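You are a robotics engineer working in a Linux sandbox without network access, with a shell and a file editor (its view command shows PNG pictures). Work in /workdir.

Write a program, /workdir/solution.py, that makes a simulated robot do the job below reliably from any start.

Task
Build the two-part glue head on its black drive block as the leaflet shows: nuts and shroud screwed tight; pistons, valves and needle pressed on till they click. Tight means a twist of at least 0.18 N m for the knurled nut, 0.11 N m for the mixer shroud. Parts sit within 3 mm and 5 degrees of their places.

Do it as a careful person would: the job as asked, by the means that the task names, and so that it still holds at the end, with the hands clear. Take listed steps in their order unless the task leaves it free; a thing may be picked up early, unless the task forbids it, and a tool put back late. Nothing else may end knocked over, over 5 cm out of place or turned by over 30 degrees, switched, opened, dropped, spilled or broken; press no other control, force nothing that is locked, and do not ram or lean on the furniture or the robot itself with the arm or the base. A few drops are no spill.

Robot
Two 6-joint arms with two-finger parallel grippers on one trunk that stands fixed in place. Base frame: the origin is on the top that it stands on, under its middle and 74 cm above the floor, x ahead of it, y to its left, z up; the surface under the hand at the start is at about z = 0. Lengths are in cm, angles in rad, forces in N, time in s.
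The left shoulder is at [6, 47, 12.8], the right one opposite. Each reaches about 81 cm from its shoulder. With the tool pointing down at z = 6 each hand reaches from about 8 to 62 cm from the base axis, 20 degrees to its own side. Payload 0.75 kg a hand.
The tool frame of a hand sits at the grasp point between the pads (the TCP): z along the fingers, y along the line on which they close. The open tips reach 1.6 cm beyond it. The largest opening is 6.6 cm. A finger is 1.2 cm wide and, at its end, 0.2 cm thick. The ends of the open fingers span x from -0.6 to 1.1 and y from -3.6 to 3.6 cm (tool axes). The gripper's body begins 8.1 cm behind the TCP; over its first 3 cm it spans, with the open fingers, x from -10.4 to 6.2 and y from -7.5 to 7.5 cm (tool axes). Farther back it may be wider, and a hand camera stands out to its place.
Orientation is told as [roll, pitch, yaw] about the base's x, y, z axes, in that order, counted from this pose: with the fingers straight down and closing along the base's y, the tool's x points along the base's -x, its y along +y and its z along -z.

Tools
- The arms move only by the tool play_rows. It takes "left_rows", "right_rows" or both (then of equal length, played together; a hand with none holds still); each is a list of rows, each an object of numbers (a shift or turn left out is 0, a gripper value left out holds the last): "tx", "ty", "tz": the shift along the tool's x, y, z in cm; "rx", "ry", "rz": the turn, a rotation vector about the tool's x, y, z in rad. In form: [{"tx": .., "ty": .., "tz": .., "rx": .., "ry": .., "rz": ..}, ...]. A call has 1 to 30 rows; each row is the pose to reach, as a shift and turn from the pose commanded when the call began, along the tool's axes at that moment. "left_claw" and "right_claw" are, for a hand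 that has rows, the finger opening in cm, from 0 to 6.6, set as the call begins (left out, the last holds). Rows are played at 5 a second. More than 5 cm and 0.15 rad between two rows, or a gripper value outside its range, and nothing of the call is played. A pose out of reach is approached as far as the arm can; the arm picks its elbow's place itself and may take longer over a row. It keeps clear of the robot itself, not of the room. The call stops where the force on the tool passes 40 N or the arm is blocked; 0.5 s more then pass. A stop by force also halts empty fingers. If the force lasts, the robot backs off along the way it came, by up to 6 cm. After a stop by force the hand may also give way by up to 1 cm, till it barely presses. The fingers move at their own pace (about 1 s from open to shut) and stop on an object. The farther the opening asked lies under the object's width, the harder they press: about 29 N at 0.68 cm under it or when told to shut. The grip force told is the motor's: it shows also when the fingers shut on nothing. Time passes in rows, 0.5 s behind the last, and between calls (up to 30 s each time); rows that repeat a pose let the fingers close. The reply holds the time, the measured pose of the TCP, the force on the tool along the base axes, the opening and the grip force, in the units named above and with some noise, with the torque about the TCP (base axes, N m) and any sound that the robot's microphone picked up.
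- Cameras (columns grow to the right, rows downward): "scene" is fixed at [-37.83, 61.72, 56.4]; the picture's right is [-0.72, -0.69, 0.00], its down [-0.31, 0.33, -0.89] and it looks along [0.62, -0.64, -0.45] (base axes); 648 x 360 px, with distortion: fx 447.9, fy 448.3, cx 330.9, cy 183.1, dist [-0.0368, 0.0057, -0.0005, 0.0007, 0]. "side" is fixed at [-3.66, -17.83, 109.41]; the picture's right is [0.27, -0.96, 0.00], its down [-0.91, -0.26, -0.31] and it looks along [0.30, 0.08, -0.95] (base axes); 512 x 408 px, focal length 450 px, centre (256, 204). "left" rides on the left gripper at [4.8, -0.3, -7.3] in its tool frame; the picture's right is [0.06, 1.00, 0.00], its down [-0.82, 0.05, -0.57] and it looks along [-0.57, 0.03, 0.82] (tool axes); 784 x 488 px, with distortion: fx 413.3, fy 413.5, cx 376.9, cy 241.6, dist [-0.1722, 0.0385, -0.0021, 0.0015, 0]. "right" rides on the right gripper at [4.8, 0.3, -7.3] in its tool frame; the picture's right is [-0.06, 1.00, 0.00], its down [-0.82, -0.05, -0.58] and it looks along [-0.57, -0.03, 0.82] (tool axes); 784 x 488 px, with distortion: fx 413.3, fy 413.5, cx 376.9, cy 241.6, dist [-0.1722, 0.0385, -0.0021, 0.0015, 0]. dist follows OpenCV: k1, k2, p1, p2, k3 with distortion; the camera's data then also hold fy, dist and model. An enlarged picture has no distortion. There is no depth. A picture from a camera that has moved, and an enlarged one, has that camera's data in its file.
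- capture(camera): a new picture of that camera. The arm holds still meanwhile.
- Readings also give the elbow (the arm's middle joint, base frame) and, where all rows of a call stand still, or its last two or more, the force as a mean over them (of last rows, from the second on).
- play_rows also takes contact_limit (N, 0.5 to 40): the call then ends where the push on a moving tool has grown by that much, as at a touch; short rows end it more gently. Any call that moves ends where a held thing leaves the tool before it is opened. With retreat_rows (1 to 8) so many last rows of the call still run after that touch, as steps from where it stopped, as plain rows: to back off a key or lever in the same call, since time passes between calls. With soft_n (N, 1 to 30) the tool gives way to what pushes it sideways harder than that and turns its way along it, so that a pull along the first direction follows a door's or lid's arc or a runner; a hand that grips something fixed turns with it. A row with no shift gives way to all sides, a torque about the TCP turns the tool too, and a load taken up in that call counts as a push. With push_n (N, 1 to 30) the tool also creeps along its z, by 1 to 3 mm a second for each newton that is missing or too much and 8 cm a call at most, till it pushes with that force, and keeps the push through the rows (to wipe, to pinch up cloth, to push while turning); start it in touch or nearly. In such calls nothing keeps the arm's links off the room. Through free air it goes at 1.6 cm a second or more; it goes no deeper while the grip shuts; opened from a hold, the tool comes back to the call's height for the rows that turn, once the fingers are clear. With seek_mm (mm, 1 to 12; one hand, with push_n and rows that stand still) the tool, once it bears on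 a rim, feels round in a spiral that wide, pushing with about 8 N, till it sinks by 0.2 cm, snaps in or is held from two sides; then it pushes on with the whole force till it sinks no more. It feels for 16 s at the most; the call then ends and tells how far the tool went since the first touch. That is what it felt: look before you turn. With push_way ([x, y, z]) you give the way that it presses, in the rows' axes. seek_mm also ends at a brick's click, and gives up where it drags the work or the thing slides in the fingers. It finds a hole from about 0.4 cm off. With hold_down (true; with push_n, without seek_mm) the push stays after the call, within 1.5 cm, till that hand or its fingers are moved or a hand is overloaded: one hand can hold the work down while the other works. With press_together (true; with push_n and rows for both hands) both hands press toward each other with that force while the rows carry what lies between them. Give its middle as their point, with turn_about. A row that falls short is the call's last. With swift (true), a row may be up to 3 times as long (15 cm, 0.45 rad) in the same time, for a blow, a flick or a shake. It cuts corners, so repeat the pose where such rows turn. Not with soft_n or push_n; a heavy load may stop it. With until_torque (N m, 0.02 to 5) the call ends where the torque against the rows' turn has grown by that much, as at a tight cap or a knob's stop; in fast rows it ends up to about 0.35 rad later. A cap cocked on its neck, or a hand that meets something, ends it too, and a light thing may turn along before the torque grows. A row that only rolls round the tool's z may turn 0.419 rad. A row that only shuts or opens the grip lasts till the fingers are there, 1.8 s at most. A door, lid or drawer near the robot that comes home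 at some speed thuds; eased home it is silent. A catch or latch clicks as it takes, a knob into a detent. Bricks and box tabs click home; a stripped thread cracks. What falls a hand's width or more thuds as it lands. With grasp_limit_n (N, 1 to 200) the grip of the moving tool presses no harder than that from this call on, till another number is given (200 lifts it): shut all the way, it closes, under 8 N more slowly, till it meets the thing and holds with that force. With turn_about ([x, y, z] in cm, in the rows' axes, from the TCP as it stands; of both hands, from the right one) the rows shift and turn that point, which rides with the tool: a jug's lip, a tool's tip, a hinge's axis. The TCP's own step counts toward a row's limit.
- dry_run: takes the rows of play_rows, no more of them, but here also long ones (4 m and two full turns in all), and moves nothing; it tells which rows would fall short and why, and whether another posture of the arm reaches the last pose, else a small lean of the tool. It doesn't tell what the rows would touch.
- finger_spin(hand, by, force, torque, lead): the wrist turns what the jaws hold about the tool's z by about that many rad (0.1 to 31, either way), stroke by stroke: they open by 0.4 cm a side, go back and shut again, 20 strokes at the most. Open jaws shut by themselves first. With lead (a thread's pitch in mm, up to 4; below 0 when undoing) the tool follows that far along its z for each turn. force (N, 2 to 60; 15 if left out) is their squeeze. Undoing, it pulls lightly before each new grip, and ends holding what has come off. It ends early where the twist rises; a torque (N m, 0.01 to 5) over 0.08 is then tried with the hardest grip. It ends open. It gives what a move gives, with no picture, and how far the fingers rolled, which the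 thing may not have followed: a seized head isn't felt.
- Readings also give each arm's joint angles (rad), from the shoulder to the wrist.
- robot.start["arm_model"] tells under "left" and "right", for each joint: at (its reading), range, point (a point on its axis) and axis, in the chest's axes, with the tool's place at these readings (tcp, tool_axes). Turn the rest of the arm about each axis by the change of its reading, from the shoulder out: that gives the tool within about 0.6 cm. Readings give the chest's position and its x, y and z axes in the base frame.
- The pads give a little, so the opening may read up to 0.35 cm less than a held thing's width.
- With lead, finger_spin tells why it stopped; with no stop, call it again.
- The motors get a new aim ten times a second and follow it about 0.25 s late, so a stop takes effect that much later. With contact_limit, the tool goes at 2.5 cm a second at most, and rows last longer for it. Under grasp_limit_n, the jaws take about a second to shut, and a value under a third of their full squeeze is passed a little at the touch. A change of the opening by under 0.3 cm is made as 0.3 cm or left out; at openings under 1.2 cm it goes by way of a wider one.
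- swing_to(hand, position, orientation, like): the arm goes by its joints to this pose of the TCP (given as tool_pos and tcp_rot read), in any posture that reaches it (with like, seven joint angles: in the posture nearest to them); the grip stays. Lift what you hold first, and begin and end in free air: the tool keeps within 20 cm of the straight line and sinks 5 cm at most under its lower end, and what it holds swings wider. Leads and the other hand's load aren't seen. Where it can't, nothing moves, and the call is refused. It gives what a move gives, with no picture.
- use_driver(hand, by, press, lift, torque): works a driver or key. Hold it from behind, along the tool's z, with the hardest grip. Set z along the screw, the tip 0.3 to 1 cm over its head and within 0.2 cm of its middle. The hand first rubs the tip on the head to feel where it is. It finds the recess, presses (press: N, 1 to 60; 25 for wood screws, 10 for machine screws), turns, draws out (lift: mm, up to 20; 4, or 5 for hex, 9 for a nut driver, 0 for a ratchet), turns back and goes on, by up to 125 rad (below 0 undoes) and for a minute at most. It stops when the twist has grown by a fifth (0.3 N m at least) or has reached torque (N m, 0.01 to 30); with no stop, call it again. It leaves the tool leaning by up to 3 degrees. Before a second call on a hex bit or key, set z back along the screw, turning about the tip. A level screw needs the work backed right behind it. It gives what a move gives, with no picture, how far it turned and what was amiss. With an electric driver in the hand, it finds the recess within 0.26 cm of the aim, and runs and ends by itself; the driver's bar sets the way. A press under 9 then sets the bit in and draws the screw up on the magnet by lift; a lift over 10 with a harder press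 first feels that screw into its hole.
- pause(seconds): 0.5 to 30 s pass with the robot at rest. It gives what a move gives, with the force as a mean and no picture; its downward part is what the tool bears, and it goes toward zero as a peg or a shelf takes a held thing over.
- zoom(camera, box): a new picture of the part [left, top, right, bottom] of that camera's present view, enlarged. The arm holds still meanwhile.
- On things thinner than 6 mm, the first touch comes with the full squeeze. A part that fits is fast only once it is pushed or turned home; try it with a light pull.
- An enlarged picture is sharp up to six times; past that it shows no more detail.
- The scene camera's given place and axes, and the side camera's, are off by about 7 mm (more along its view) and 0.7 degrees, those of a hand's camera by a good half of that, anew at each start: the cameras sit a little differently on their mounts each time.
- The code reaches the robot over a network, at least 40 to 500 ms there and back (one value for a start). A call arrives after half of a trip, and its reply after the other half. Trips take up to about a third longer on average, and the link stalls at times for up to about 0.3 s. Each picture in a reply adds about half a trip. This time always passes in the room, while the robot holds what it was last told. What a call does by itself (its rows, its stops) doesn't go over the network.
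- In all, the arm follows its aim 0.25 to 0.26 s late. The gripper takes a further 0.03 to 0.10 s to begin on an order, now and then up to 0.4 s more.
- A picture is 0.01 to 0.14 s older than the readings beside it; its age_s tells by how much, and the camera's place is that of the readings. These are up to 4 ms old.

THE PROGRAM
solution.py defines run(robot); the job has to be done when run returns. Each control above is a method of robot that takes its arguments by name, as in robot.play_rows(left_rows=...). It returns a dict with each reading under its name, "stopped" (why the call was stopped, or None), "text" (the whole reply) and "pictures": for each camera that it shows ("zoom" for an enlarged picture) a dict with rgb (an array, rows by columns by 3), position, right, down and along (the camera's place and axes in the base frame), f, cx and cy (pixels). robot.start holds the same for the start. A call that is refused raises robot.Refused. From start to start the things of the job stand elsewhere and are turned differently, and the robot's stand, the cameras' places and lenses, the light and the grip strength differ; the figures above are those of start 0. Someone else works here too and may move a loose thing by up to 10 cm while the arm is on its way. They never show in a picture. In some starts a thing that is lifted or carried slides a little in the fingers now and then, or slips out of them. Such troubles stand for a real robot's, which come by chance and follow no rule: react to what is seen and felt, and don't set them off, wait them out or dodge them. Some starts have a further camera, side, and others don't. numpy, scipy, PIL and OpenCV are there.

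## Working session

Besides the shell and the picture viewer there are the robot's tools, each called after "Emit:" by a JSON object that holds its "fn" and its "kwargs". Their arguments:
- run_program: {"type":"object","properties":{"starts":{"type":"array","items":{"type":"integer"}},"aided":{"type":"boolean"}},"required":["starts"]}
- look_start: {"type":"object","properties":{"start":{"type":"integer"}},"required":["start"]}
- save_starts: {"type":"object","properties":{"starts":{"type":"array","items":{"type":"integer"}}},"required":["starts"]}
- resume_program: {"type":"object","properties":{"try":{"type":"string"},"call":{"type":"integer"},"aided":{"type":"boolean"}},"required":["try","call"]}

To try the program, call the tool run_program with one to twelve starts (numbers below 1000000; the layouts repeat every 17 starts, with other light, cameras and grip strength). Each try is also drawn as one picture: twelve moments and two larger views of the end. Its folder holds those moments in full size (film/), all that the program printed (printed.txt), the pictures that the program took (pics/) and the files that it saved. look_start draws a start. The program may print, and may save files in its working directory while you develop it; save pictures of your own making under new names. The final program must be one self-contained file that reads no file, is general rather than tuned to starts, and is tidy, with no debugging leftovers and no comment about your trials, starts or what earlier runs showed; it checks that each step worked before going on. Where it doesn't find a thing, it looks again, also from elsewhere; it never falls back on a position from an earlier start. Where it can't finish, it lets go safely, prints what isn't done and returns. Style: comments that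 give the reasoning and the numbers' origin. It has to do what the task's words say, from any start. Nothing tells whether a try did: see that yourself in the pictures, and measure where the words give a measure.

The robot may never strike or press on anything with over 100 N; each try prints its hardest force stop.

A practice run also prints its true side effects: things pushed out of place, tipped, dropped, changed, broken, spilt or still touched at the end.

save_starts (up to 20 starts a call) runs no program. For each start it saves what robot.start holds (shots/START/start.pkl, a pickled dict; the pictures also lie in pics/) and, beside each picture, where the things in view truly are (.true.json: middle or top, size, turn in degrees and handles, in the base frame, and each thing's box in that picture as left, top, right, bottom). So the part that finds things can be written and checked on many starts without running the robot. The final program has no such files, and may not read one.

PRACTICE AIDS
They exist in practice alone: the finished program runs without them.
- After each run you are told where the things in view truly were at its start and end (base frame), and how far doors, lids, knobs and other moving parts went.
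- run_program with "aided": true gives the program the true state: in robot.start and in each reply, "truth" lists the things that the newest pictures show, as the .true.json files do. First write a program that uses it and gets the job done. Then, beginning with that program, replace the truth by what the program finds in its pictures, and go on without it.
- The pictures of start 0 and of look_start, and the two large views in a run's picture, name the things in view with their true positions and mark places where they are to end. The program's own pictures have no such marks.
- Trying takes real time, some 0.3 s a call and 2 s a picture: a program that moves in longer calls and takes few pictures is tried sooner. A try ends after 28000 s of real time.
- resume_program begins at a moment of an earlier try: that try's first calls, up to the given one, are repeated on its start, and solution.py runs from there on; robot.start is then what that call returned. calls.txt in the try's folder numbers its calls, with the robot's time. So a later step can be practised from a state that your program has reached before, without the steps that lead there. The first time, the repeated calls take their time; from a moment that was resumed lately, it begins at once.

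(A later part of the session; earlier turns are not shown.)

View /workdir/runs/002_start0/z0.png

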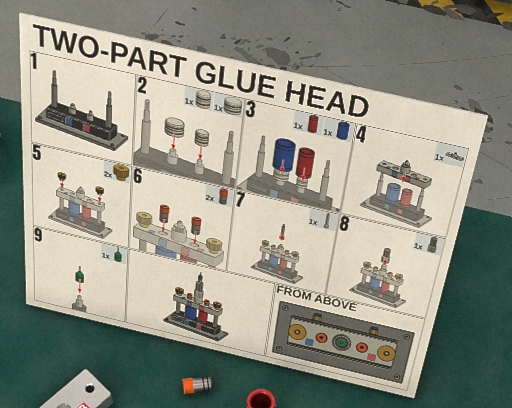

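View /workdir/runs/002_start0/z1.png

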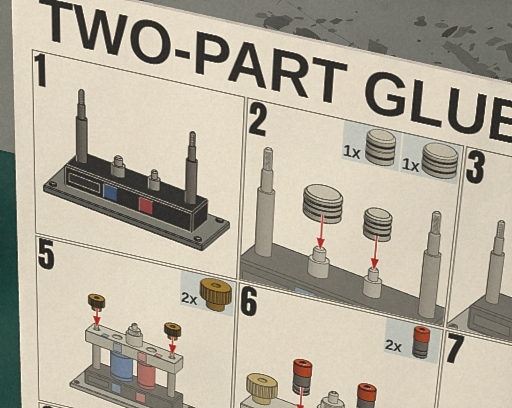

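View /workdir/runs/002_start0/z5.png

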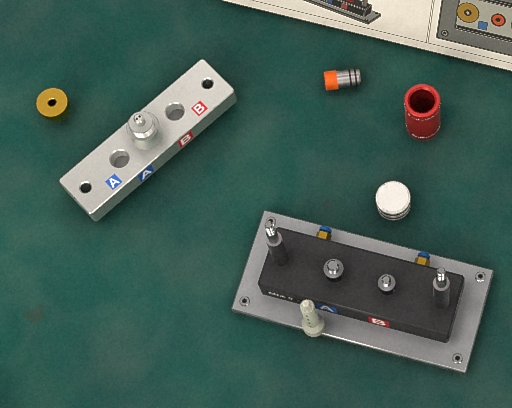

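View /workdir/runs/002_start0/z6.png

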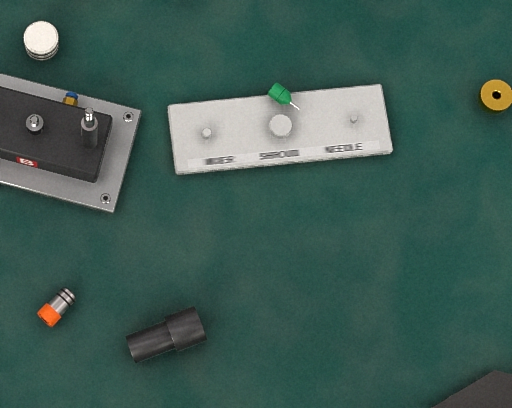

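View /workdir/runs/002_start0/zs3.png

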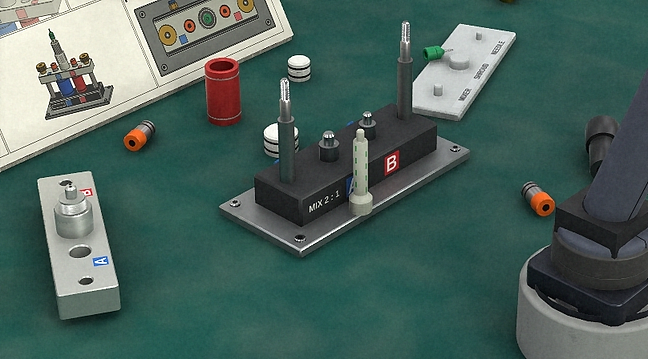

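```bash
cd /workdir; python3 - <<'EOF'
import pickle, json, glob, numpy as np
for s in range(17):
    d=pickle.load(open(f'shots/{s}/start.pkl','rb'))
    print('START',s, list(d['pictures'].keys()), d['left_tool_pos'], d['right_tool_pos'], d['chest position'], d['left_elbow'])
    T={}
    for f in glob.glob(f'shots/{s}/pics/*.true.json'):
        for t in json.load(open(f))['things']:
            T[(t['name'],tuple(t['centre']))]=t
    for k in sorted(T):
        t=T[k]
        print('   ',t['name'],t['centre'],t['size'],'yaw',t['yaw'],'tilt',t['tilt'],t['foot_top_z'], {k:v for k,v in t.items() if k not in ('name','centre','size','yaw','tilt','foot_top_z','box')})
EOF
```

```text
START 0 ['scene', 'right', 'left', 'side'] [30.83, 36.72, 26.39] [30.07, -47.04, 32.49] [-0.01, 0.01, 12.79] [3.5, 48.11, 43.3]
    check valve [12.2, -10.3, 0.7] [1.5, 1.5, 2.9] yaw -27.0 tilt 88 [-0.1, 1.6] {}
    check valve [41.3, 3.7, 0.7] [1.5, 1.5, 2.9] yaw -66.0 tilt 88 [-0.1, 1.6] {}
    dosing needle [32.4, -23.1, 1.4] [1.2, 1.2, 2.7] yaw 67.0 tilt 90 [0.8, 2.0] {}
    hardener barrel [39.4, -3.7, 2.5] [2.8, 2.8, 5.0] yaw 37.0 tilt 0 [0.0, 5.0] {}
    knurled nut [32.6, 25.5, 1.1] [2.6, 2.6, 2.1] yaw 178.0 tilt 0 [0.0, 2.1] {}
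    knurled nut [36.8, -38.8, 1.1] [2.6, 2.6, 2.1] yaw 77.0 tilt 0 [0.0, 2.1] {}
    large piston [32.2, -3.3, 0.9] [2.7, 2.7, 1.8] yaw -14.0 tilt 0 [0.0, 1.8] {}
    manifold [31.8, 17.0, 3.0] [15.2, 4.0, 6.0] yaw -30.0 tilt 0 [0.0, 6.0] {}
    mixer shroud [12.1, -18.7, 1.4] [2.8, 2.8, 5.6] yaw -157.0 tilt 95 [-0.7, 3.4] {}
    mixer tube [20.6, -0.2, 4.2] [1.7, 1.7, 6.7] yaw 5.0 tilt 0 [0.8, 7.5] {}
    parts box [61.7, 38.4, 2.3] [9.6, 6.4, 4.6] yaw -87.0 tilt 0 [0.0, 4.6] {}
    peg board [30.2, -23.2, 0.9] [17.0, 5.6, 1.7] yaw -69.0 tilt 0 [0.0, 1.7] {}
    push fitting [57.1, -50.3, 1.8] [3.2, 1.6, 2.7] yaw -89.0 tilt 0 [0.4, 3.1] {}
    push fitting [57.1, -45.3, 1.8] [3.2, 1.6, 2.7] yaw -94.0 tilt 0 [0.4, 3.1] {}
    resin barrel [3.7, 22.8, 2.5] [3.6, 3.6, 5.0] yaw 87.0 tilt 0 [0.0, 5.0] {}
    small piston [40.1, -13.2, 0.9] [1.9, 1.9, 1.8] yaw 108.0 tilt 0 [0.0, 1.8] {}
START 1 ['scene', 'right', 'left', 'side'] [30.59, 34.45, 30.76] [30.09, -47.0, 32.49] [0.01, 0.0, 12.81] [4.9, 47.61, 43.41]
    check valve [9.0, 2.0, 0.7] [1.5, 1.5, 2.9] yaw 77.0 tilt 88 [-0.1, 1.6] {}
    check valve [37.5, -28.0, 0.7] [1.5, 1.5, 2.9] yaw -54.0 tilt 88 [-0.1, 1.6] {}
    dosing needle [39.3, 9.0, 0.6] [1.2, 1.2, 2.7] yaw -179.0 tilt 90 [0.0, 1.2] {}
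    hardener barrel [27.6, -9.9, 2.5] [2.8, 2.8, 5.0] yaw -47.0 tilt 0 [0.0, 5.0] {}
    knurled nut [13.3, -29.0, 1.1] [2.6, 2.6, 2.1] yaw -14.0 tilt 0 [0.0, 2.1] {}
    knurled nut [13.5, 18.4, 1.1] [2.6, 2.6, 2.1] yaw 78.0 tilt 0 [0.0, 2.1] {}
    large piston [37.3, 3.2, 0.9] [2.7, 2.7, 1.8] yaw 49.0 tilt 0 [0.0, 1.8] {}
    leaflet [54.3, 7.5, 13.3] [42.0, 19.3, 26.5] yaw -94.0 tilt 0 [0.0, 26.5] {}
    manifold [36.1, 24.6, 3.0] [15.2, 4.0, 6.0] yaw -119.0 tilt 0 [0.0, 6.0] {}
    mixer shroud [21.8, -13.3, 1.4] [2.8, 2.8, 5.6] yaw 55.0 tilt 95 [-0.9, 3.6] {}
    mixer tube [16.4, 0.7, 3.4] [1.7, 1.7, 6.7] yaw 49.0 tilt 0 [0.0, 6.7] {}
    push fitting [57.1, -45.4, 1.8] [3.2, 1.6, 2.7] yaw -92.0 tilt 0 [0.4, 3.1] {}
    push fitting [57.1, -40.3, 1.8] [3.2, 1.6, 2.7] yaw -89.0 tilt 0 [0.4, 3.1] {}
    push fitting [57.1, -35.3, 1.8] [3.2, 1.6, 2.7] yaw -94.0 tilt 0 [0.4, 3.1] {}
    resin barrel [24.3, 27.1, 2.5] [3.6, 3.6, 5.0] yaw 97.0 tilt 0 [0.0, 5.0] {}
    small piston [21.5, -24.3, 0.9] [1.9, 1.9, 1.8] yaw -148.0 tilt 0 [0.0, 1.8] {}
START 2 ['scene', 'right', 'left', 'side'] [28.7, 30.47, 33.72] [30.08, -47.07, 32.53] [0.0, -0.01, 12.81] [6.11, 46.91, 43.39]
    check valve [13.6, 8.4, 0.7] [1.5, 1.5, 2.9] yaw -157.0 tilt 88 [-0.1, 1.6] {}
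    check valve [23.3, -24.5, 0.7] [1.5, 1.5, 2.9] yaw 109.0 tilt 88 [-0.1, 1.6] {}
    dosing needle [33.0, -2.0, 0.6] [1.2, 1.2, 2.7] yaw -102.0 tilt 90 [0.0, 1.2] {}
    hardener barrel [23.4, -16.4, 2.5] [2.8, 2.8, 5.0] yaw 121.0 tilt 0 [0.0, 5.0] {}
    knurled nut [0.4, 26.7, 1.1] [2.6, 2.6, 2.1] yaw 15.0 tilt 0 [0.0, 2.1] {}
    knurled nut [6.0, -31.6, 1.1] [2.6, 2.6, 2.1] yaw 118.0 tilt 0 [0.0, 2.1] {}
    large piston [12.3, 36.8, 0.9] [2.7, 2.7, 1.8] yaw -11.0 tilt 0 [0.0, 1.8] {}
    leaflet [49.0, 9.8, 13.3] [42.0, 19.3, 26.5] yaw -97.0 tilt 0 [0.0, 26.5] {}
    manifold [29.1, 19.8, 3.0] [15.2, 4.0, 6.0] yaw -92.0 tilt 0 [0.0, 6.0] {}
    mixer shroud [26.7, 0.4, 1.4] [2.8, 2.8, 5.6] yaw 71.0 tilt 95 [-0.8, 3.5] {}
    mixer tube [13.0, -18.7, 3.4] [1.7, 1.7, 6.7] yaw -12.0 tilt 0 [0.0, 6.7] {}
    push fitting [52.1, -50.4, 1.8] [3.2, 1.6, 2.7] yaw -92.0 tilt 0 [0.4, 3.1] {}
    push fitting [52.1, -45.3, 1.8] [3.2, 1.6, 2.7] yaw -89.0 tilt 0 [0.4, 3.1] {}
    push fitting [52.1, -40.3, 1.8] [3.2, 1.6, 2.7] yaw -94.0 tilt 0 [0.4, 3.1] {}
    resin barrel [22.4, 39.5, 2.5] [3.6, 3.6, 5.0] yaw -178.0 tilt 0 [0.0, 5.0] {}
    small piston [14.4, 23.5, 0.9] [1.9, 1.9, 1.8] yaw -82.0 tilt 0 [0.0, 1.8] {}
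START 3 ['scene', 'right', 'left', 'side'] [32.16, 14.45, 26.18] [32.9, -12.77, 26.16] [0.0, 0.01, 12.81] [13.88, 37.17, 40.69]
    check valve [30.8, -12.9, 0.7] [1.5, 1.5, 2.9] yaw 94.0 tilt 88 [-0.1, 1.6] {}
    check valve [42.3, -22.6, 0.7] [1.5, 1.5, 2.9] yaw 30.0 tilt 88 [-0.1, 1.6] {}
    dosing needle [41.7, -4.1, 0.6] [1.2, 1.2, 2.7] yaw 78.0 tilt 90 [0.0, 1.2] {}
    hardener barrel [9.1, -6.3, 2.5] [2.8, 2.8, 5.0] yaw -2.0 tilt 0 [0.0, 5.0] {}
    knurled nut [11.1, 13.7, 1.1] [2.6, 2.6, 2.1] yaw -24.0 tilt 0 [0.0, 2.1] {}
    knurled nut [32.2, -42.9, 1.1] [2.6, 2.6, 2.1] yaw 84.0 tilt 0 [0.0, 2.1] {}
    large piston [37.2, -5.6, 0.9] [2.7, 2.7, 1.8] yaw -147.0 tilt 0 [0.0, 1.8] {}
    leaflet [56.1, 6.8, 13.3] [42.0, 19.3, 26.5] yaw -85.0 tilt 0 [0.0, 26.5] {}
    manifold [26.3, 30.4, 3.0] [15.2, 4.0, 6.0] yaw -21.0 tilt 0 [0.0, 6.0] {}
    mixer shroud [33.6, -36.8, 1.4] [2.8, 2.8, 5.6] yaw 176.0 tilt 95 [-0.4, 3.2] {}
    mixer tube [20.8, -3.0, 4.2] [1.7, 1.7, 6.7] yaw 64.0 tilt 0 [0.8, 7.5] {}
    parts box [61.7, 38.3, 2.3] [9.6, 6.4, 4.6] yaw -87.0 tilt 0 [0.0, 4.6] {}
    peg board [35.0, -24.5, 0.9] [17.0, 5.6, 1.7] yaw -90.0 tilt 0 [0.0, 1.7] {}
    resin barrel [34.5, 8.3, 2.5] [3.6, 3.6, 5.0] yaw -90.0 tilt 0 [0.0, 5.0] {}
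    small piston [22.2, -23.8, 0.9] [1.9, 1.9, 1.8] yaw 168.0 tilt 0 [0.0, 1.8] {}
START 4 ['scene', 'right', 'left', 'side'] [25.53, 13.46, 30.01] [32.42, -13.91, 26.15] [0.0, 0.01, 12.82] [11.2, 38.08, 41.59]
    check valve [32.2, -4.3, 0.7] [1.5, 1.5, 2.9] yaw 101.0 tilt 88 [-0.1, 1.6] {}
    check valve [44.8, -30.6, 0.7] [1.5, 1.5, 2.9] yaw 162.0 tilt 88 [-0.1, 1.6] {}
    dosing needle [39.5, -31.5, 0.6] [1.2, 1.2, 2.7] yaw -131.0 tilt 90 [0.0, 1.2] {}
    hardener barrel [35.7, -9.9, 2.5] [2.8, 2.8, 5.0] yaw -3.0 tilt 0 [0.0, 5.0] {}
    knurled nut [5.3, -13.4, 1.1] [2.6, 2.6, 2.1] yaw 160.0 tilt 0 [0.0, 2.1] {}
    knurled nut [23.9, 21.2, 1.1] [2.6, 2.6, 2.1] yaw 89.0 tilt 0 [0.0, 2.1] {}
    large piston [15.8, -10.7, 0.9] [2.7, 2.7, 1.8] yaw -21.0 tilt 0 [0.0, 1.8] {}
    leaflet [53.7, -2.7, 13.3] [42.0, 19.3, 26.5] yaw -85.0 tilt 0 [0.0, 26.5] {}
    manifold [36.4, 20.8, 3.0] [15.2, 4.0, 6.0] yaw 93.0 tilt 0 [0.0, 6.0] {}
    mixer shroud [27.5, -37.4, 1.4] [2.8, 2.8, 5.6] yaw 2.0 tilt 95 [-0.6, 3.3] {}
    mixer tube [13.2, -3.6, 3.4] [1.7, 1.7, 6.7] yaw -24.0 tilt 0 [0.0, 6.7] {}
    peg board [35.0, -24.5, 0.9] [17.0, 5.6, 1.7] yaw -90.0 tilt 0 [0.0, 1.7] {}
    resin barrel [14.7, 23.2, 2.5] [3.6, 3.6, 5.0] yaw -98.0 tilt 0 [0.0, 5.0] {}
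    small piston [36.9, 4.9, 0.9] [1.9, 1.9, 1.8] yaw -120.0 tilt 0 [0.0, 1.8] {}
START 5 ['scene', 'right', 'left', 'side'] [27.88, 31.28, 35.96] [30.07, -47.05, 32.51] [-0.01, -0.0, 12.79] [6.0, 46.99, 43.39]
    check valve [13.5, 1.0, 0.7] [1.5, 1.5, 2.9] yaw -47.0 tilt 88 [-0.1, 1.6] {}
    check valve [18.2, -5.7, 0.7] [1.5, 1.5, 2.9] yaw 118.0 tilt 88 [-0.1, 1.6] {}
    dosing needle [35.1, 10.5, 0.6] [1.2, 1.2, 2.7] yaw 42.0 tilt 90 [0.0, 1.2] {}
    hardener barrel [12.2, -18.4, 2.5] [2.8, 2.8, 5.0] yaw 14.0 tilt 0 [0.0, 5.0] {}
    knurled nut [32.7, 21.8, 1.1] [2.6, 2.6, 2.1] yaw 138.0 tilt 0 [0.0, 2.1] {}
    knurled nut [33.2, -19.4, 1.1] [2.6, 2.6, 2.1] yaw -28.0 tilt 0 [0.0, 2.1] {}
    large piston [15.5, 8.2, 0.9] [2.7, 2.7, 1.8] yaw -49.0 tilt 0 [0.0, 1.8] {}
    manifold [26.8, 34.4, 3.0] [15.2, 4.0, 6.0] yaw -75.0 tilt 0 [0.0, 6.0] {}
    mixer shroud [30.9, -28.2, 1.4] [2.8, 2.8, 5.6] yaw 23.0 tilt 95 [-0.7, 3.5] {}
    mixer tube [34.5, 27.4, 3.4] [1.7, 1.7, 6.7] yaw 147.0 tilt 0 [0.0, 6.7] {}
    push fitting [57.1, -45.4, 1.8] [3.2, 1.6, 2.7] yaw -92.0 tilt 0 [0.4, 3.1] {}
    push fitting [57.1, -40.3, 1.8] [3.2, 1.6, 2.7] yaw -89.0 tilt 0 [0.4, 3.1] {}
    push fitting [57.1, -35.3, 1.8] [3.2, 1.6, 2.7] yaw -94.0 tilt 0 [0.4, 3.1] {}
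    resin barrel [5.9, 21.3, 2.5] [3.6, 3.6, 5.0] yaw 38.0 tilt 0 [0.0, 5.0] {}
    small piston [33.5, -7.2, 0.9] [1.9, 1.9, 1.8] yaw -23.0 tilt 0 [0.0, 1.8] {}
    spare fitting bin [59.0, -40.0, 3.5] [19.2, 13.2, 7.0] yaw -88.0 tilt 0 [0.0, 7.0] {}
START 6 ['scene', 'right', 'left', 'side'] [33.79, 24.59, 26.26] [33.36, -11.47, 26.16] [0.0, -0.0, 12.81] [10.8, 43.09, 42.79]
    check valve [27.9, -12.3, 0.7] [1.5, 1.5, 2.9] yaw -141.0 tilt 88 [-0.1, 1.6] {}
    check valve [35.9, -7.6, 0.7] [1.5, 1.5, 2.9] yaw -40.0 tilt 88 [-0.1, 1.6] {}
    dosing needle [27.4, 3.8, 0.6] [1.2, 1.2, 2.7] yaw -154.0 tilt 90 [0.0, 1.2] {}
    hardener barrel [37.7, -26.2, 2.5] [2.8, 2.8, 5.0] yaw 15.0 tilt 0 [0.0, 5.0] {}
    knurled nut [15.0, 7.9, 1.1] [2.6, 2.6, 2.1] yaw 82.0 tilt 0 [0.0, 2.1] {}
    knurled nut [26.7, -44.5, 1.1] [2.6, 2.6, 2.1] yaw 102.0 tilt 0 [0.0, 2.1] {}
    large piston [11.5, 17.3, 0.9] [2.7, 2.7, 1.8] yaw -115.0 tilt 0 [0.0, 1.8] {}
    leaflet [53.0, -5.0, 13.3] [42.0, 19.3, 26.5] yaw -90.0 tilt 0 [0.0, 26.5] {}
    manifold [32.0, 20.5, 3.0] [15.2, 4.0, 6.0] yaw -111.0 tilt 0 [0.0, 6.0] {}
    mixer shroud [33.8, -17.3, 1.4] [2.8, 2.8, 5.6] yaw 93.0 tilt 95 [-0.9, 3.6] {}
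    mixer tube [32.2, 1.2, 3.4] [1.7, 1.7, 6.7] yaw -9.0 tilt 0 [0.0, 6.7] {}
    parts box [56.7, 33.3, 2.3] [9.6, 6.4, 4.6] yaw -87.0 tilt 0 [0.0, 4.6] {}
    parts box [57.1, 44.8, 2.3] [9.6, 6.4, 4.6] yaw -90.0 tilt 0 [0.0, 4.6] {}
    peg board [30.0, -29.5, 0.9] [17.0, 5.6, 1.7] yaw -90.0 tilt 0 [0.0, 1.7] {}
    resin barrel [15.7, 25.0, 2.5] [3.6, 3.6, 5.0] yaw -27.0 tilt 0 [0.0, 5.0] {}
    small piston [8.8, -2.2, 0.9] [1.9, 1.9, 1.8] yaw 152.0 tilt 0 [0.0, 1.8] {}
START 7 ['scene', 'right', 'left', 'side'] [33.13, 12.2, 26.19] [32.81, -12.88, 26.19] [-0.0, -0.01, 12.79] [15.39, 35.02, 39.3]
    check valve [22.6, -38.5, 0.7] [1.5, 1.5, 2.9] yaw 124.0 tilt 88 [-0.1, 1.6] {}
    check valve [28.2, 0.5, 0.7] [1.5, 1.5, 2.9] yaw 102.0 tilt 88 [-0.1, 1.6] {}
    dosing needle [7.2, -31.1, 0.6] [1.2, 1.2, 2.7] yaw 61.0 tilt 90 [0.0, 1.2] {}
    hardener barrel [42.4, -27.3, 2.5] [2.8, 2.8, 5.0] yaw 55.0 tilt 0 [0.0, 5.0] {}
    knurled nut [6.1, 26.6, 1.1] [2.6, 2.6, 2.1] yaw 77.0 tilt 0 [0.0, 2.1] {}
    knurled nut [35.9, -24.9, 1.1] [2.6, 2.6, 2.1] yaw -14.0 tilt 0 [0.0, 2.1] {}
    large piston [21.3, 35.4, 0.9] [2.7, 2.7, 1.8] yaw -171.0 tilt 0 [0.0, 1.8] {}
    leaflet [50.4, 1.3, 13.3] [42.0, 19.3, 26.5] yaw -96.0 tilt 0 [0.0, 26.5] {}
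    manifold [25.8, 12.2, 3.0] [15.2, 4.0, 6.0] yaw 104.0 tilt 0 [0.0, 6.0] {}
    mixer shroud [23.1, -28.1, 1.4] [2.8, 2.8, 5.6] yaw 170.0 tilt 95 [-0.3, 3.1] {}
    mixer tube [22.7, -11.6, 3.4] [1.7, 1.7, 6.7] yaw -126.0 tilt 0 [0.0, 6.7] {}
    peg board [30.0, -19.5, 0.9] [17.0, 5.6, 1.7] yaw -90.0 tilt 0 [0.0, 1.7] {}
    resin barrel [27.4, 24.4, 2.5] [3.6, 3.6, 5.0] yaw -67.0 tilt 0 [0.0, 5.0] {}
    small piston [10.9, 11.8, 0.9] [1.9, 1.9, 1.8] yaw -35.0 tilt 0 [0.0, 1.8] {}
START 8 ['scene', 'right', 'left', 'side'] [33.16, 11.98, 26.15] [30.94, -16.95, 26.25] [0.01, 0.01, 12.8] [15.5, 34.8, 39.2]
    check valve [39.1, 12.0, 0.7] [1.5, 1.5, 2.9] yaw -170.0 tilt 88 [-0.1, 1.6] {}
    check valve [39.2, -2.3, 0.7] [1.5, 1.5, 2.9] yaw -111.0 tilt 88 [-0.1, 1.6] {}
    dosing needle [5.8, -8.1, 0.6] [1.2, 1.2, 2.7] yaw 16.0 tilt 90 [0.0, 1.2] {}
    hardener barrel [41.8, -33.3, 2.5] [2.8, 2.8, 5.0] yaw -11.0 tilt 0 [0.0, 5.0] {}
    knurled nut [3.9, 7.4, 1.1] [2.6, 2.6, 2.1] yaw 32.0 tilt 0 [0.0, 2.1] {}
    knurled nut [14.9, -6.1, 1.1] [2.6, 2.6, 2.1] yaw -142.0 tilt 0 [0.0, 2.1] {}
    large piston [20.2, 31.1, 0.9] [2.7, 2.7, 1.8] yaw 106.0 tilt 0 [0.0, 1.8] {}
    leaflet [56.8, 4.0, 13.3] [42.0, 19.3, 26.5] yaw -86.0 tilt 0 [0.0, 26.5] {}
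    manifold [29.3, 12.9, 3.0] [15.2, 4.0, 6.0] yaw -76.0 tilt 0 [0.0, 6.0] {}
    mixer shroud [40.0, 3.0, 1.4] [2.8, 2.8, 5.6] yaw -165.0 tilt 95 [-0.3, 3.0] {}
    mixer tube [27.0, -37.4, 3.4] [1.7, 1.7, 6.7] yaw -107.0 tilt 0 [0.0, 6.7] {}
    peg board [35.0, -24.5, 0.9] [17.0, 5.6, 1.7] yaw -90.0 tilt 0 [0.0, 1.7] {}
    resin barrel [8.0, 22.5, 2.5] [3.6, 3.6, 5.0] yaw 108.0 tilt 0 [0.0, 5.0] {}
    small piston [23.2, -17.7, 0.9] [1.9, 1.9, 1.8] yaw -170.0 tilt 0 [0.0, 1.8] {}
START 9 ['scene', 'right', 'left', 'side'] [31.93, 15.09, 26.2] [30.46, -17.83, 26.28] [-0.0, -0.01, 12.82] [13.5, 37.79, 41.0]
    check valve [2.0, -27.2, 0.7] [1.5, 1.5, 2.9] yaw -143.0 tilt 88 [-0.1, 1.6] {}
    check valve [14.9, -19.2, 0.7] [1.5, 1.5, 2.9] yaw 30.0 tilt 88 [-0.1, 1.6] {}
    dosing needle [23.0, -23.3, 0.6] [1.2, 1.2, 2.7] yaw 155.0 tilt 90 [0.0, 1.2] {}
    hardener barrel [29.7, 0.7, 2.5] [2.8, 2.8, 5.0] yaw 169.0 tilt 0 [0.0, 5.0] {}
    knurled nut [23.3, -18.8, 1.1] [2.6, 2.6, 2.1] yaw 132.0 tilt 0 [0.0, 2.1] {}
    knurled nut [24.9, 24.3, 1.1] [2.6, 2.6, 2.1] yaw -56.0 tilt 0 [0.0, 2.1] {}
    large piston [18.6, 25.9, 0.9] [2.7, 2.7, 1.8] yaw -33.0 tilt 0 [0.0, 1.8] {}
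    leaflet [50.2, -6.1, 13.3] [42.0, 19.3, 26.5] yaw -94.0 tilt 0 [0.0, 26.5] {}
    manifold [31.3, 11.9, 3.0] [15.2, 4.0, 6.0] yaw 73.0 tilt 0 [0.0, 6.0] {}
    mixer shroud [22.5, -9.4, 1.7] [2.8, 2.8, 5.6] yaw -20.0 tilt 84 [-0.4, 3.7] {}
    mixer tube [16.3, -26.8, 3.4] [1.7, 1.7, 6.7] yaw 67.0 tilt 0 [0.0, 6.7] {}
    peg board [30.0, -19.5, 0.9] [17.0, 5.6, 1.7] yaw -90.0 tilt 0 [0.0, 1.7] {}
    push fitting [52.1, -40.3, 1.8] [3.2, 1.6, 2.7] yaw -94.0 tilt 0 [0.4, 3.1] {}
    push fitting [55.8, -39.8, 1.8] [3.2, 1.6, 2.7] yaw -85.0 tilt 0 [0.4, 3.1] {}
    resin barrel [4.5, 24.7, 2.5] [3.6, 3.6, 5.0] yaw -27.0 tilt 0 [0.0, 5.0] {}
    small piston [11.5, -7.6, 0.9] [1.9, 1.9, 1.8] yaw -11.0 tilt 0 [0.0, 1.8] {}
START 10 ['scene', 'right', 'left', 'side'] [29.25, 29.93, 33.8] [28.85, -2.04, 25.86] [-0.0, -0.01, 12.8] [6.8, 46.4, 43.4]
    check valve [19.7, -13.3, 0.7] [1.5, 1.5, 2.9] yaw 169.0 tilt 88 [-0.1, 1.6] {}
    check valve [38.8, 7.4, 0.7] [1.5, 1.5, 2.9] yaw -124.0 tilt 88 [-0.1, 1.6] {}
    dosing needle [26.1, -18.3, 0.6] [1.2, 1.2, 2.7] yaw -105.0 tilt 90 [0.0, 1.2] {}
    hardener barrel [38.9, 0.7, 2.5] [2.8, 2.8, 5.0] yaw -47.0 tilt 0 [0.0, 5.0] {}
    knurled nut [6.7, 31.7, 1.1] [2.6, 2.6, 2.1] yaw 18.0 tilt 0 [0.0, 2.1] {}
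    knurled nut [14.3, -28.0, 1.1] [2.6, 2.6, 2.1] yaw 56.0 tilt 0 [0.0, 2.1] {}
    large piston [22.6, 29.0, 0.9] [2.7, 2.7, 1.8] yaw -36.0 tilt 0 [0.0, 1.8] {}
    leaflet [55.3, 17.2, 13.3] [42.0, 19.3, 26.5] yaw -95.0 tilt 0 [0.0, 26.5] {}
    manifold [27.2, 38.7, 3.0] [15.2, 4.0, 6.0] yaw 29.0 tilt 0 [0.0, 6.0] {}
    mixer shroud [43.1, -17.1, 1.4] [2.8, 2.8, 5.6] yaw -107.0 tilt 95 [-0.6, 3.3] {}
    mixer tube [24.6, -5.2, 3.4] [1.7, 1.7, 6.7] yaw -172.0 tilt 0 [0.0, 6.7] {}
    peg board [35.0, -14.5, 0.9] [17.0, 5.6, 1.7] yaw -90.0 tilt 0 [0.0, 1.7] {}
    resin barrel [33.8, 16.4, 2.5] [3.6, 3.6, 5.0] yaw -102.0 tilt 0 [0.0, 5.0] {}
    small piston [9.4, 0.1, 0.9] [1.9, 1.9, 1.8] yaw 145.0 tilt 0 [0.0, 1.8] {}
START 11 ['scene', 'right', 'left', 'side'] [39.63, 47.02, 25.69] [32.31, -26.48, 26.31] [-0.01, 0.01, 12.8] [10.02, 47.01, 43.1]
    check valve [12.8, 8.5, 0.7] [1.5, 1.5, 2.9] yaw -34.0 tilt 88 [-0.1, 1.6] {}
    check valve [21.6, -20.0, 0.7] [1.5, 1.5, 2.9] yaw -89.0 tilt 88 [-0.1, 1.6] {}
    dosing needle [14.7, -25.6, 0.6] [1.2, 1.2, 2.7] yaw 32.0 tilt 90 [0.0, 1.2] {}
    hardener barrel [29.6, -35.8, 2.5] [2.8, 2.8, 5.0] yaw -70.0 tilt 0 [0.0, 5.0] {}
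    knurled nut [9.8, -8.2, 1.1] [2.6, 2.6, 2.1] yaw 39.0 tilt 0 [0.0, 2.1] {}
    knurled nut [18.9, -45.4, 1.1] [2.6, 2.6, 2.1] yaw 92.0 tilt 0 [0.0, 2.1] {}
    large piston [11.8, 19.8, 0.9] [2.7, 2.7, 1.8] yaw 21.0 tilt 0 [0.0, 1.8] {}
    leaflet [50.3, -8.9, 13.3] [42.0, 19.3, 26.5] yaw -91.0 tilt 0 [0.0, 26.5] {}
    manifold [17.4, 29.8, 3.0] [15.2, 4.0, 6.0] yaw 147.0 tilt 0 [0.0, 6.0] {}
    mixer shroud [23.0, -16.6, 1.4] [2.8, 2.8, 5.6] yaw -97.0 tilt 95 [-0.7, 3.5] {}
    mixer tube [36.3, -16.2, 4.2] [1.7, 1.7, 6.7] yaw 81.0 tilt 0 [0.8, 7.5] {}
    parts box [56.7, 38.3, 2.3] [9.6, 6.4, 4.6] yaw -87.0 tilt 0 [0.0, 4.6] {}
    parts box [57.1, 49.8, 2.3] [9.6, 6.4, 4.6] yaw -90.0 tilt 0 [0.0, 4.6] {}
    peg board [34.9, -14.5, 0.9] [17.0, 5.6, 1.7] yaw -96.0 tilt 0 [0.0, 1.7] {}
    resin barrel [28.1, 11.3, 2.5] [3.6, 3.6, 5.0] yaw -82.0 tilt 0 [0.0, 5.0] {}
    small piston [32.2, 6.5, 0.9] [1.9, 1.9, 1.8] yaw 9.0 tilt 0 [0.0, 1.8] {}
START 12 ['scene', 'right', 'left', 'side'] [28.65, 20.73, 29.55] [34.0, -9.26, 26.14] [0.01, 0.0, 12.79] [9.8, 42.69, 42.79]
    check valve [11.8, -22.9, 0.7] [1.5, 1.5, 2.9] yaw -151.0 tilt 88 [-0.1, 1.6] {}
    check valve [31.7, -6.2, 0.7] [1.5, 1.5, 2.9] yaw -122.0 tilt 88 [-0.1, 1.6] {}
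    dosing needle [16.3, -15.3, 0.6] [1.2, 1.2, 2.7] yaw -31.0 tilt 90 [0.0, 1.2] {}
    hardener barrel [0.1, -22.1, 2.5] [2.8, 2.8, 5.0] yaw 147.0 tilt 0 [0.0, 5.0] {}
    knurled nut [7.6, -13.3, 1.1] [2.6, 2.6, 2.1] yaw -65.0 tilt 0 [0.0, 2.1] {}
    knurled nut [14.9, 17.5, 1.1] [2.6, 2.6, 2.1] yaw 117.0 tilt 0 [0.0, 2.1] {}
    large piston [35.4, 15.2, 0.9] [2.7, 2.7, 1.8] yaw 18.0 tilt 0 [0.0, 1.8] {}
    leaflet [50.0, 14.3, 13.3] [42.0, 19.3, 26.5] yaw -89.0 tilt 0 [0.0, 26.5] {}
    manifold [24.5, 27.6, 3.0] [15.2, 4.0, 6.0] yaw -98.0 tilt 0 [0.0, 6.0] {}
    mixer shroud [22.1, -35.3, 1.4] [2.8, 2.8, 5.6] yaw -85.0 tilt 95 [-0.8, 3.5] {}
    mixer tube [35.5, 5.6, 3.4] [1.7, 1.7, 6.7] yaw 52.0 tilt 0 [0.0, 6.7] {}
    peg board [30.0, -19.5, 0.9] [17.0, 5.6, 1.7] yaw -90.0 tilt 0 [0.0, 1.7] {}
    push fitting [52.1, -40.3, 1.8] [3.2, 1.6, 2.7] yaw -94.0 tilt 0 [0.4, 3.1] {}
    push fitting [55.8, -39.8, 1.8] [3.2, 1.6, 2.7] yaw -85.0 tilt 0 [0.4, 3.1] {}
    resin barrel [33.2, 22.5, 2.5] [3.6, 3.6, 5.0] yaw -103.0 tilt 0 [0.0, 5.0] {}
    small piston [10.5, -8.8, 0.9] [1.9, 1.9, 1.8] yaw -90.0 tilt 0 [0.0, 1.8] {}
START 13 ['scene', 'right', 'left', 'side'] [34.07, 9.14, 26.1] [30.26, -18.15, 26.23] [0.01, -0.01, 12.8] [17.29, 31.7, 36.79]
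    check valve [9.2, -14.9, 0.7] [1.5, 1.5, 2.9] yaw -68.0 tilt 88 [-0.1, 1.6] {}
    check valve [22.5, 8.2, 0.7] [1.5, 1.5, 2.9] yaw 43.0 tilt 88 [-0.1, 1.6] {}
    dosing needle [39.4, -0.7, 0.6] [1.2, 1.2, 2.7] yaw 95.0 tilt 90 [0.0, 1.2] {}
    hardener barrel [26.3, -18.5, 2.5] [2.8, 2.8, 5.0] yaw -72.0 tilt 0 [0.0, 5.0] {}
    knurled nut [8.3, 20.6, 1.1] [2.6, 2.6, 2.1] yaw 169.0 tilt 0 [0.0, 2.1] {}
    knurled nut [34.8, -6.2, 1.1] [2.6, 2.6, 2.1] yaw 26.0 tilt 0 [0.0, 2.1] {}
    large piston [44.7, 20.9, 0.9] [2.7, 2.7, 1.8] yaw -40.0 tilt 0 [0.0, 1.8] {}
    leaflet [56.2, -8.7, 13.3] [42.0, 19.3, 26.5] yaw -96.0 tilt 0 [0.0, 26.5] {}
    manifold [29.3, 36.3, 3.0] [15.2, 4.0, 6.0] yaw 86.0 tilt 0 [0.0, 6.0] {}
    mixer shroud [19.4, -36.3, 1.4] [2.8, 2.8, 5.6] yaw -85.0 tilt 95 [-0.8, 3.5] {}
    mixer tube [14.3, -16.2, 3.4] [1.7, 1.7, 6.7] yaw -161.0 tilt 0 [0.0, 6.7] {}
    peg board [35.0, -24.5, 0.9] [17.0, 5.6, 1.7] yaw -90.0 tilt 0 [0.0, 1.7] {}
    resin barrel [35.0, 8.5, 2.5] [3.6, 3.6, 5.0] yaw -143.0 tilt 0 [0.0, 5.0] {}
    small piston [7.9, -28.5, 0.9] [1.9, 1.9, 1.8] yaw 98.0 tilt 0 [0.0, 1.8] {}
START 14 ['scene', 'right', 'left', 'side'] [28.34, 5.16, 26.13] [29.34, -19.68, 29.4] [-0.01, 0.01, 12.79] [15.08, 29.98, 36.51]
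    check valve [2.8, -30.9, 0.7] [1.5, 1.5, 2.9] yaw 124.0 tilt 88 [-0.1, 1.6] {}
    check valve [32.3, -31.3, 0.7] [1.5, 1.5, 2.9] yaw -84.0 tilt 88 [-0.1, 1.6] {}
    dosing needle [6.0, -7.0, 0.6] [1.2, 1.2, 2.7] yaw -30.0 tilt 90 [0.0, 1.2] {}
    hardener barrel [0.6, -20.3, 2.5] [2.8, 2.8, 5.0] yaw 143.0 tilt 0 [0.0, 5.0] {}
    knurled nut [19.9, 18.4, 1.1] [2.6, 2.6, 2.1] yaw 147.0 tilt 0 [0.0, 2.1] {}
    knurled nut [40.5, -37.4, 1.1] [2.6, 2.6, 2.1] yaw 87.0 tilt 0 [0.0, 2.1] {}
    large piston [9.3, 27.9, 0.9] [2.7, 2.7, 1.8] yaw -46.0 tilt 0 [0.0, 1.8] {}
    leaflet [45.4, 2.6, 13.3] [42.0, 19.3, 26.5] yaw -98.0 tilt 0 [0.0, 26.5] {}
    manifold [23.8, 0.1, 3.0] [15.2, 4.0, 6.0] yaw 133.0 tilt 0 [0.0, 6.0] {}
    mixer shroud [20.8, -17.6, 1.4] [2.8, 2.8, 5.6] yaw -77.0 tilt 95 [-0.7, 3.4] {}
    mixer tube [28.9, -14.0, 3.4] [1.7, 1.7, 6.7] yaw -21.0 tilt 0 [0.0, 6.7] {}
    parts box [51.7, 33.3, 2.3] [9.6, 6.4, 4.6] yaw -87.0 tilt 0 [0.0, 4.6] {}
    peg board [25.0, -29.5, 0.9] [17.0, 5.6, 1.7] yaw -90.0 tilt 0 [0.0, 1.7] {}
    resin barrel [1.4, 13.4, 2.5] [3.6, 3.6, 5.0] yaw 157.0 tilt 0 [0.0, 5.0] {}
    small piston [5.2, 5.8, 0.9] [1.9, 1.9, 1.8] yaw -114.0 tilt 0 [0.0, 1.8] {}
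START 15 ['scene', 'right', 'left', 'side'] [32.18, 14.42, 26.2] [27.33, -9.12, 29.16] [-0.0, 0.01, 12.8] [13.92, 37.21, 40.72]
    check valve [18.2, -6.1, 0.7] [1.5, 1.5, 2.9] yaw 45.0 tilt 88 [-0.1, 1.6] {}
    check valve [36.9, -11.7, 0.7] [1.5, 1.5, 2.9] yaw -106.0 tilt 88 [-0.1, 1.6] {}
    dosing needle [20.1, -16.3, 0.6] [1.2, 1.2, 2.7] yaw 137.0 tilt 90 [0.0, 1.2] {}
    hardener barrel [35.9, -6.5, 2.5] [2.8, 2.8, 5.0] yaw 169.0 tilt 0 [0.0, 5.0] {}
    knurled nut [11.4, 27.7, 1.1] [2.6, 2.6, 2.1] yaw 133.0 tilt 0 [0.0, 2.1] {}
    knurled nut [27.4, -17.5, 1.1] [2.6, 2.6, 2.1] yaw -42.0 tilt 0 [0.0, 2.1] {}
    large piston [35.2, 20.4, 0.9] [2.7, 2.7, 1.8] yaw -178.0 tilt 0 [0.0, 1.8] {}
    leaflet [53.4, 7.7, 13.3] [42.0, 19.3, 26.5] yaw -85.0 tilt 0 [0.0, 26.5] {}
    manifold [15.2, 6.6, 3.0] [15.2, 4.0, 6.0] yaw -97.0 tilt 0 [0.0, 6.0] {}
    mixer shroud [26.5, -27.1, 1.4] [2.8, 2.8, 5.6] yaw 34.0 tilt 95 [-0.8, 3.6] {}
    mixer tube [41.6, -17.1, 3.4] [1.7, 1.7, 6.7] yaw 142.0 tilt 0 [0.0, 6.7] {}
    peg board [35.0, -24.5, 0.9] [17.0, 5.6, 1.7] yaw -90.0 tilt 0 [0.0, 1.7] {}
    resin barrel [31.5, 15.0, 2.5] [3.6, 3.6, 5.0] yaw -67.0 tilt 0 [0.0, 5.0] {}
    small piston [37.8, 5.6, 0.9] [1.9, 1.9, 1.8] yaw -81.0 tilt 0 [0.0, 1.8] {}
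START 16 ['scene', 'right', 'left', 'side'] [33.76, 10.24, 26.13] [29.76, -19.0, 26.29] [-0.0, -0.01, 12.8] [16.59, 32.99, 37.91]
    check valve [32.8, -11.5, 0.7] [1.5, 1.5, 2.9] yaw -156.0 tilt 88 [-0.1, 1.6] {}
    check valve [34.2, -2.5, 0.7] [1.5, 1.5, 2.9] yaw 32.0 tilt 88 [-0.1, 1.6] {}
    dosing needle [36.7, -18.2, 0.8] [1.2, 1.2, 2.7] yaw -78.0 tilt 83 [-0.3, 1.8] {}
    hardener barrel [16.3, -31.6, 2.5] [2.8, 2.8, 5.0] yaw 179.0 tilt 0 [0.0, 5.0] {}
    knurled nut [28.1, -38.7, 1.1] [2.6, 2.6, 2.1] yaw -95.0 tilt 0 [0.0, 2.1] {}
    knurled nut [30.9, 27.7, 1.1] [2.6, 2.6, 2.1] yaw 118.0 tilt 0 [0.0, 2.1] {}
    large piston [6.5, -8.2, 0.9] [2.7, 2.7, 1.8] yaw -104.0 tilt 0 [0.0, 1.8] {}
    leaflet [54.9, -1.1, 13.3] [42.0, 19.3, 26.5] yaw -85.0 tilt 0 [0.0, 26.5] {}
    manifold [3.6, 24.2, 3.0] [15.2, 4.0, 6.0] yaw -79.0 tilt 0 [0.0, 6.0] {}
    mixer shroud [46.6, -26.5, 1.4] [2.8, 2.8, 5.6] yaw 8.0 tilt 95 [-0.8, 3.5] {}
    mixer tube [15.0, -21.3, 3.4] [1.7, 1.7, 6.7] yaw -110.0 tilt 0 [0.0, 6.7] {}
    peg board [32.8, -22.9, 0.9] [17.0, 5.6, 1.7] yaw -90.0 tilt 0 [0.0, 1.7] {}
    push fitting [57.1, -45.3, 1.8] [3.2, 1.6, 2.7] yaw -94.0 tilt 0 [0.4, 3.1] {}
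    resin barrel [39.1, -10.0, 2.5] [3.6, 3.6, 5.0] yaw 65.0 tilt 0 [0.0, 5.0] {}
    small piston [21.5, -38.0, 0.9] [1.9, 1.9, 1.8] yaw -94.0 tilt 0 [0.0, 1.8] {}
```

```bash
cd /workdir; python3 - <<'EOF'
from PIL import Image
ims=[Image.open(f'shots/{s}/pics/000_side.png') for s in range(17)]
for k in range(3):
    W=Image.new('RGB',(512*3,408*2))
    for i,im in enumerate(ims[k*6:k*6+6]):
        W.paste(im,((i%3)*512,(i//3)*408))
    W.save(f'pics/sides{k}.png')
EOF
```

```text
(no output)
```

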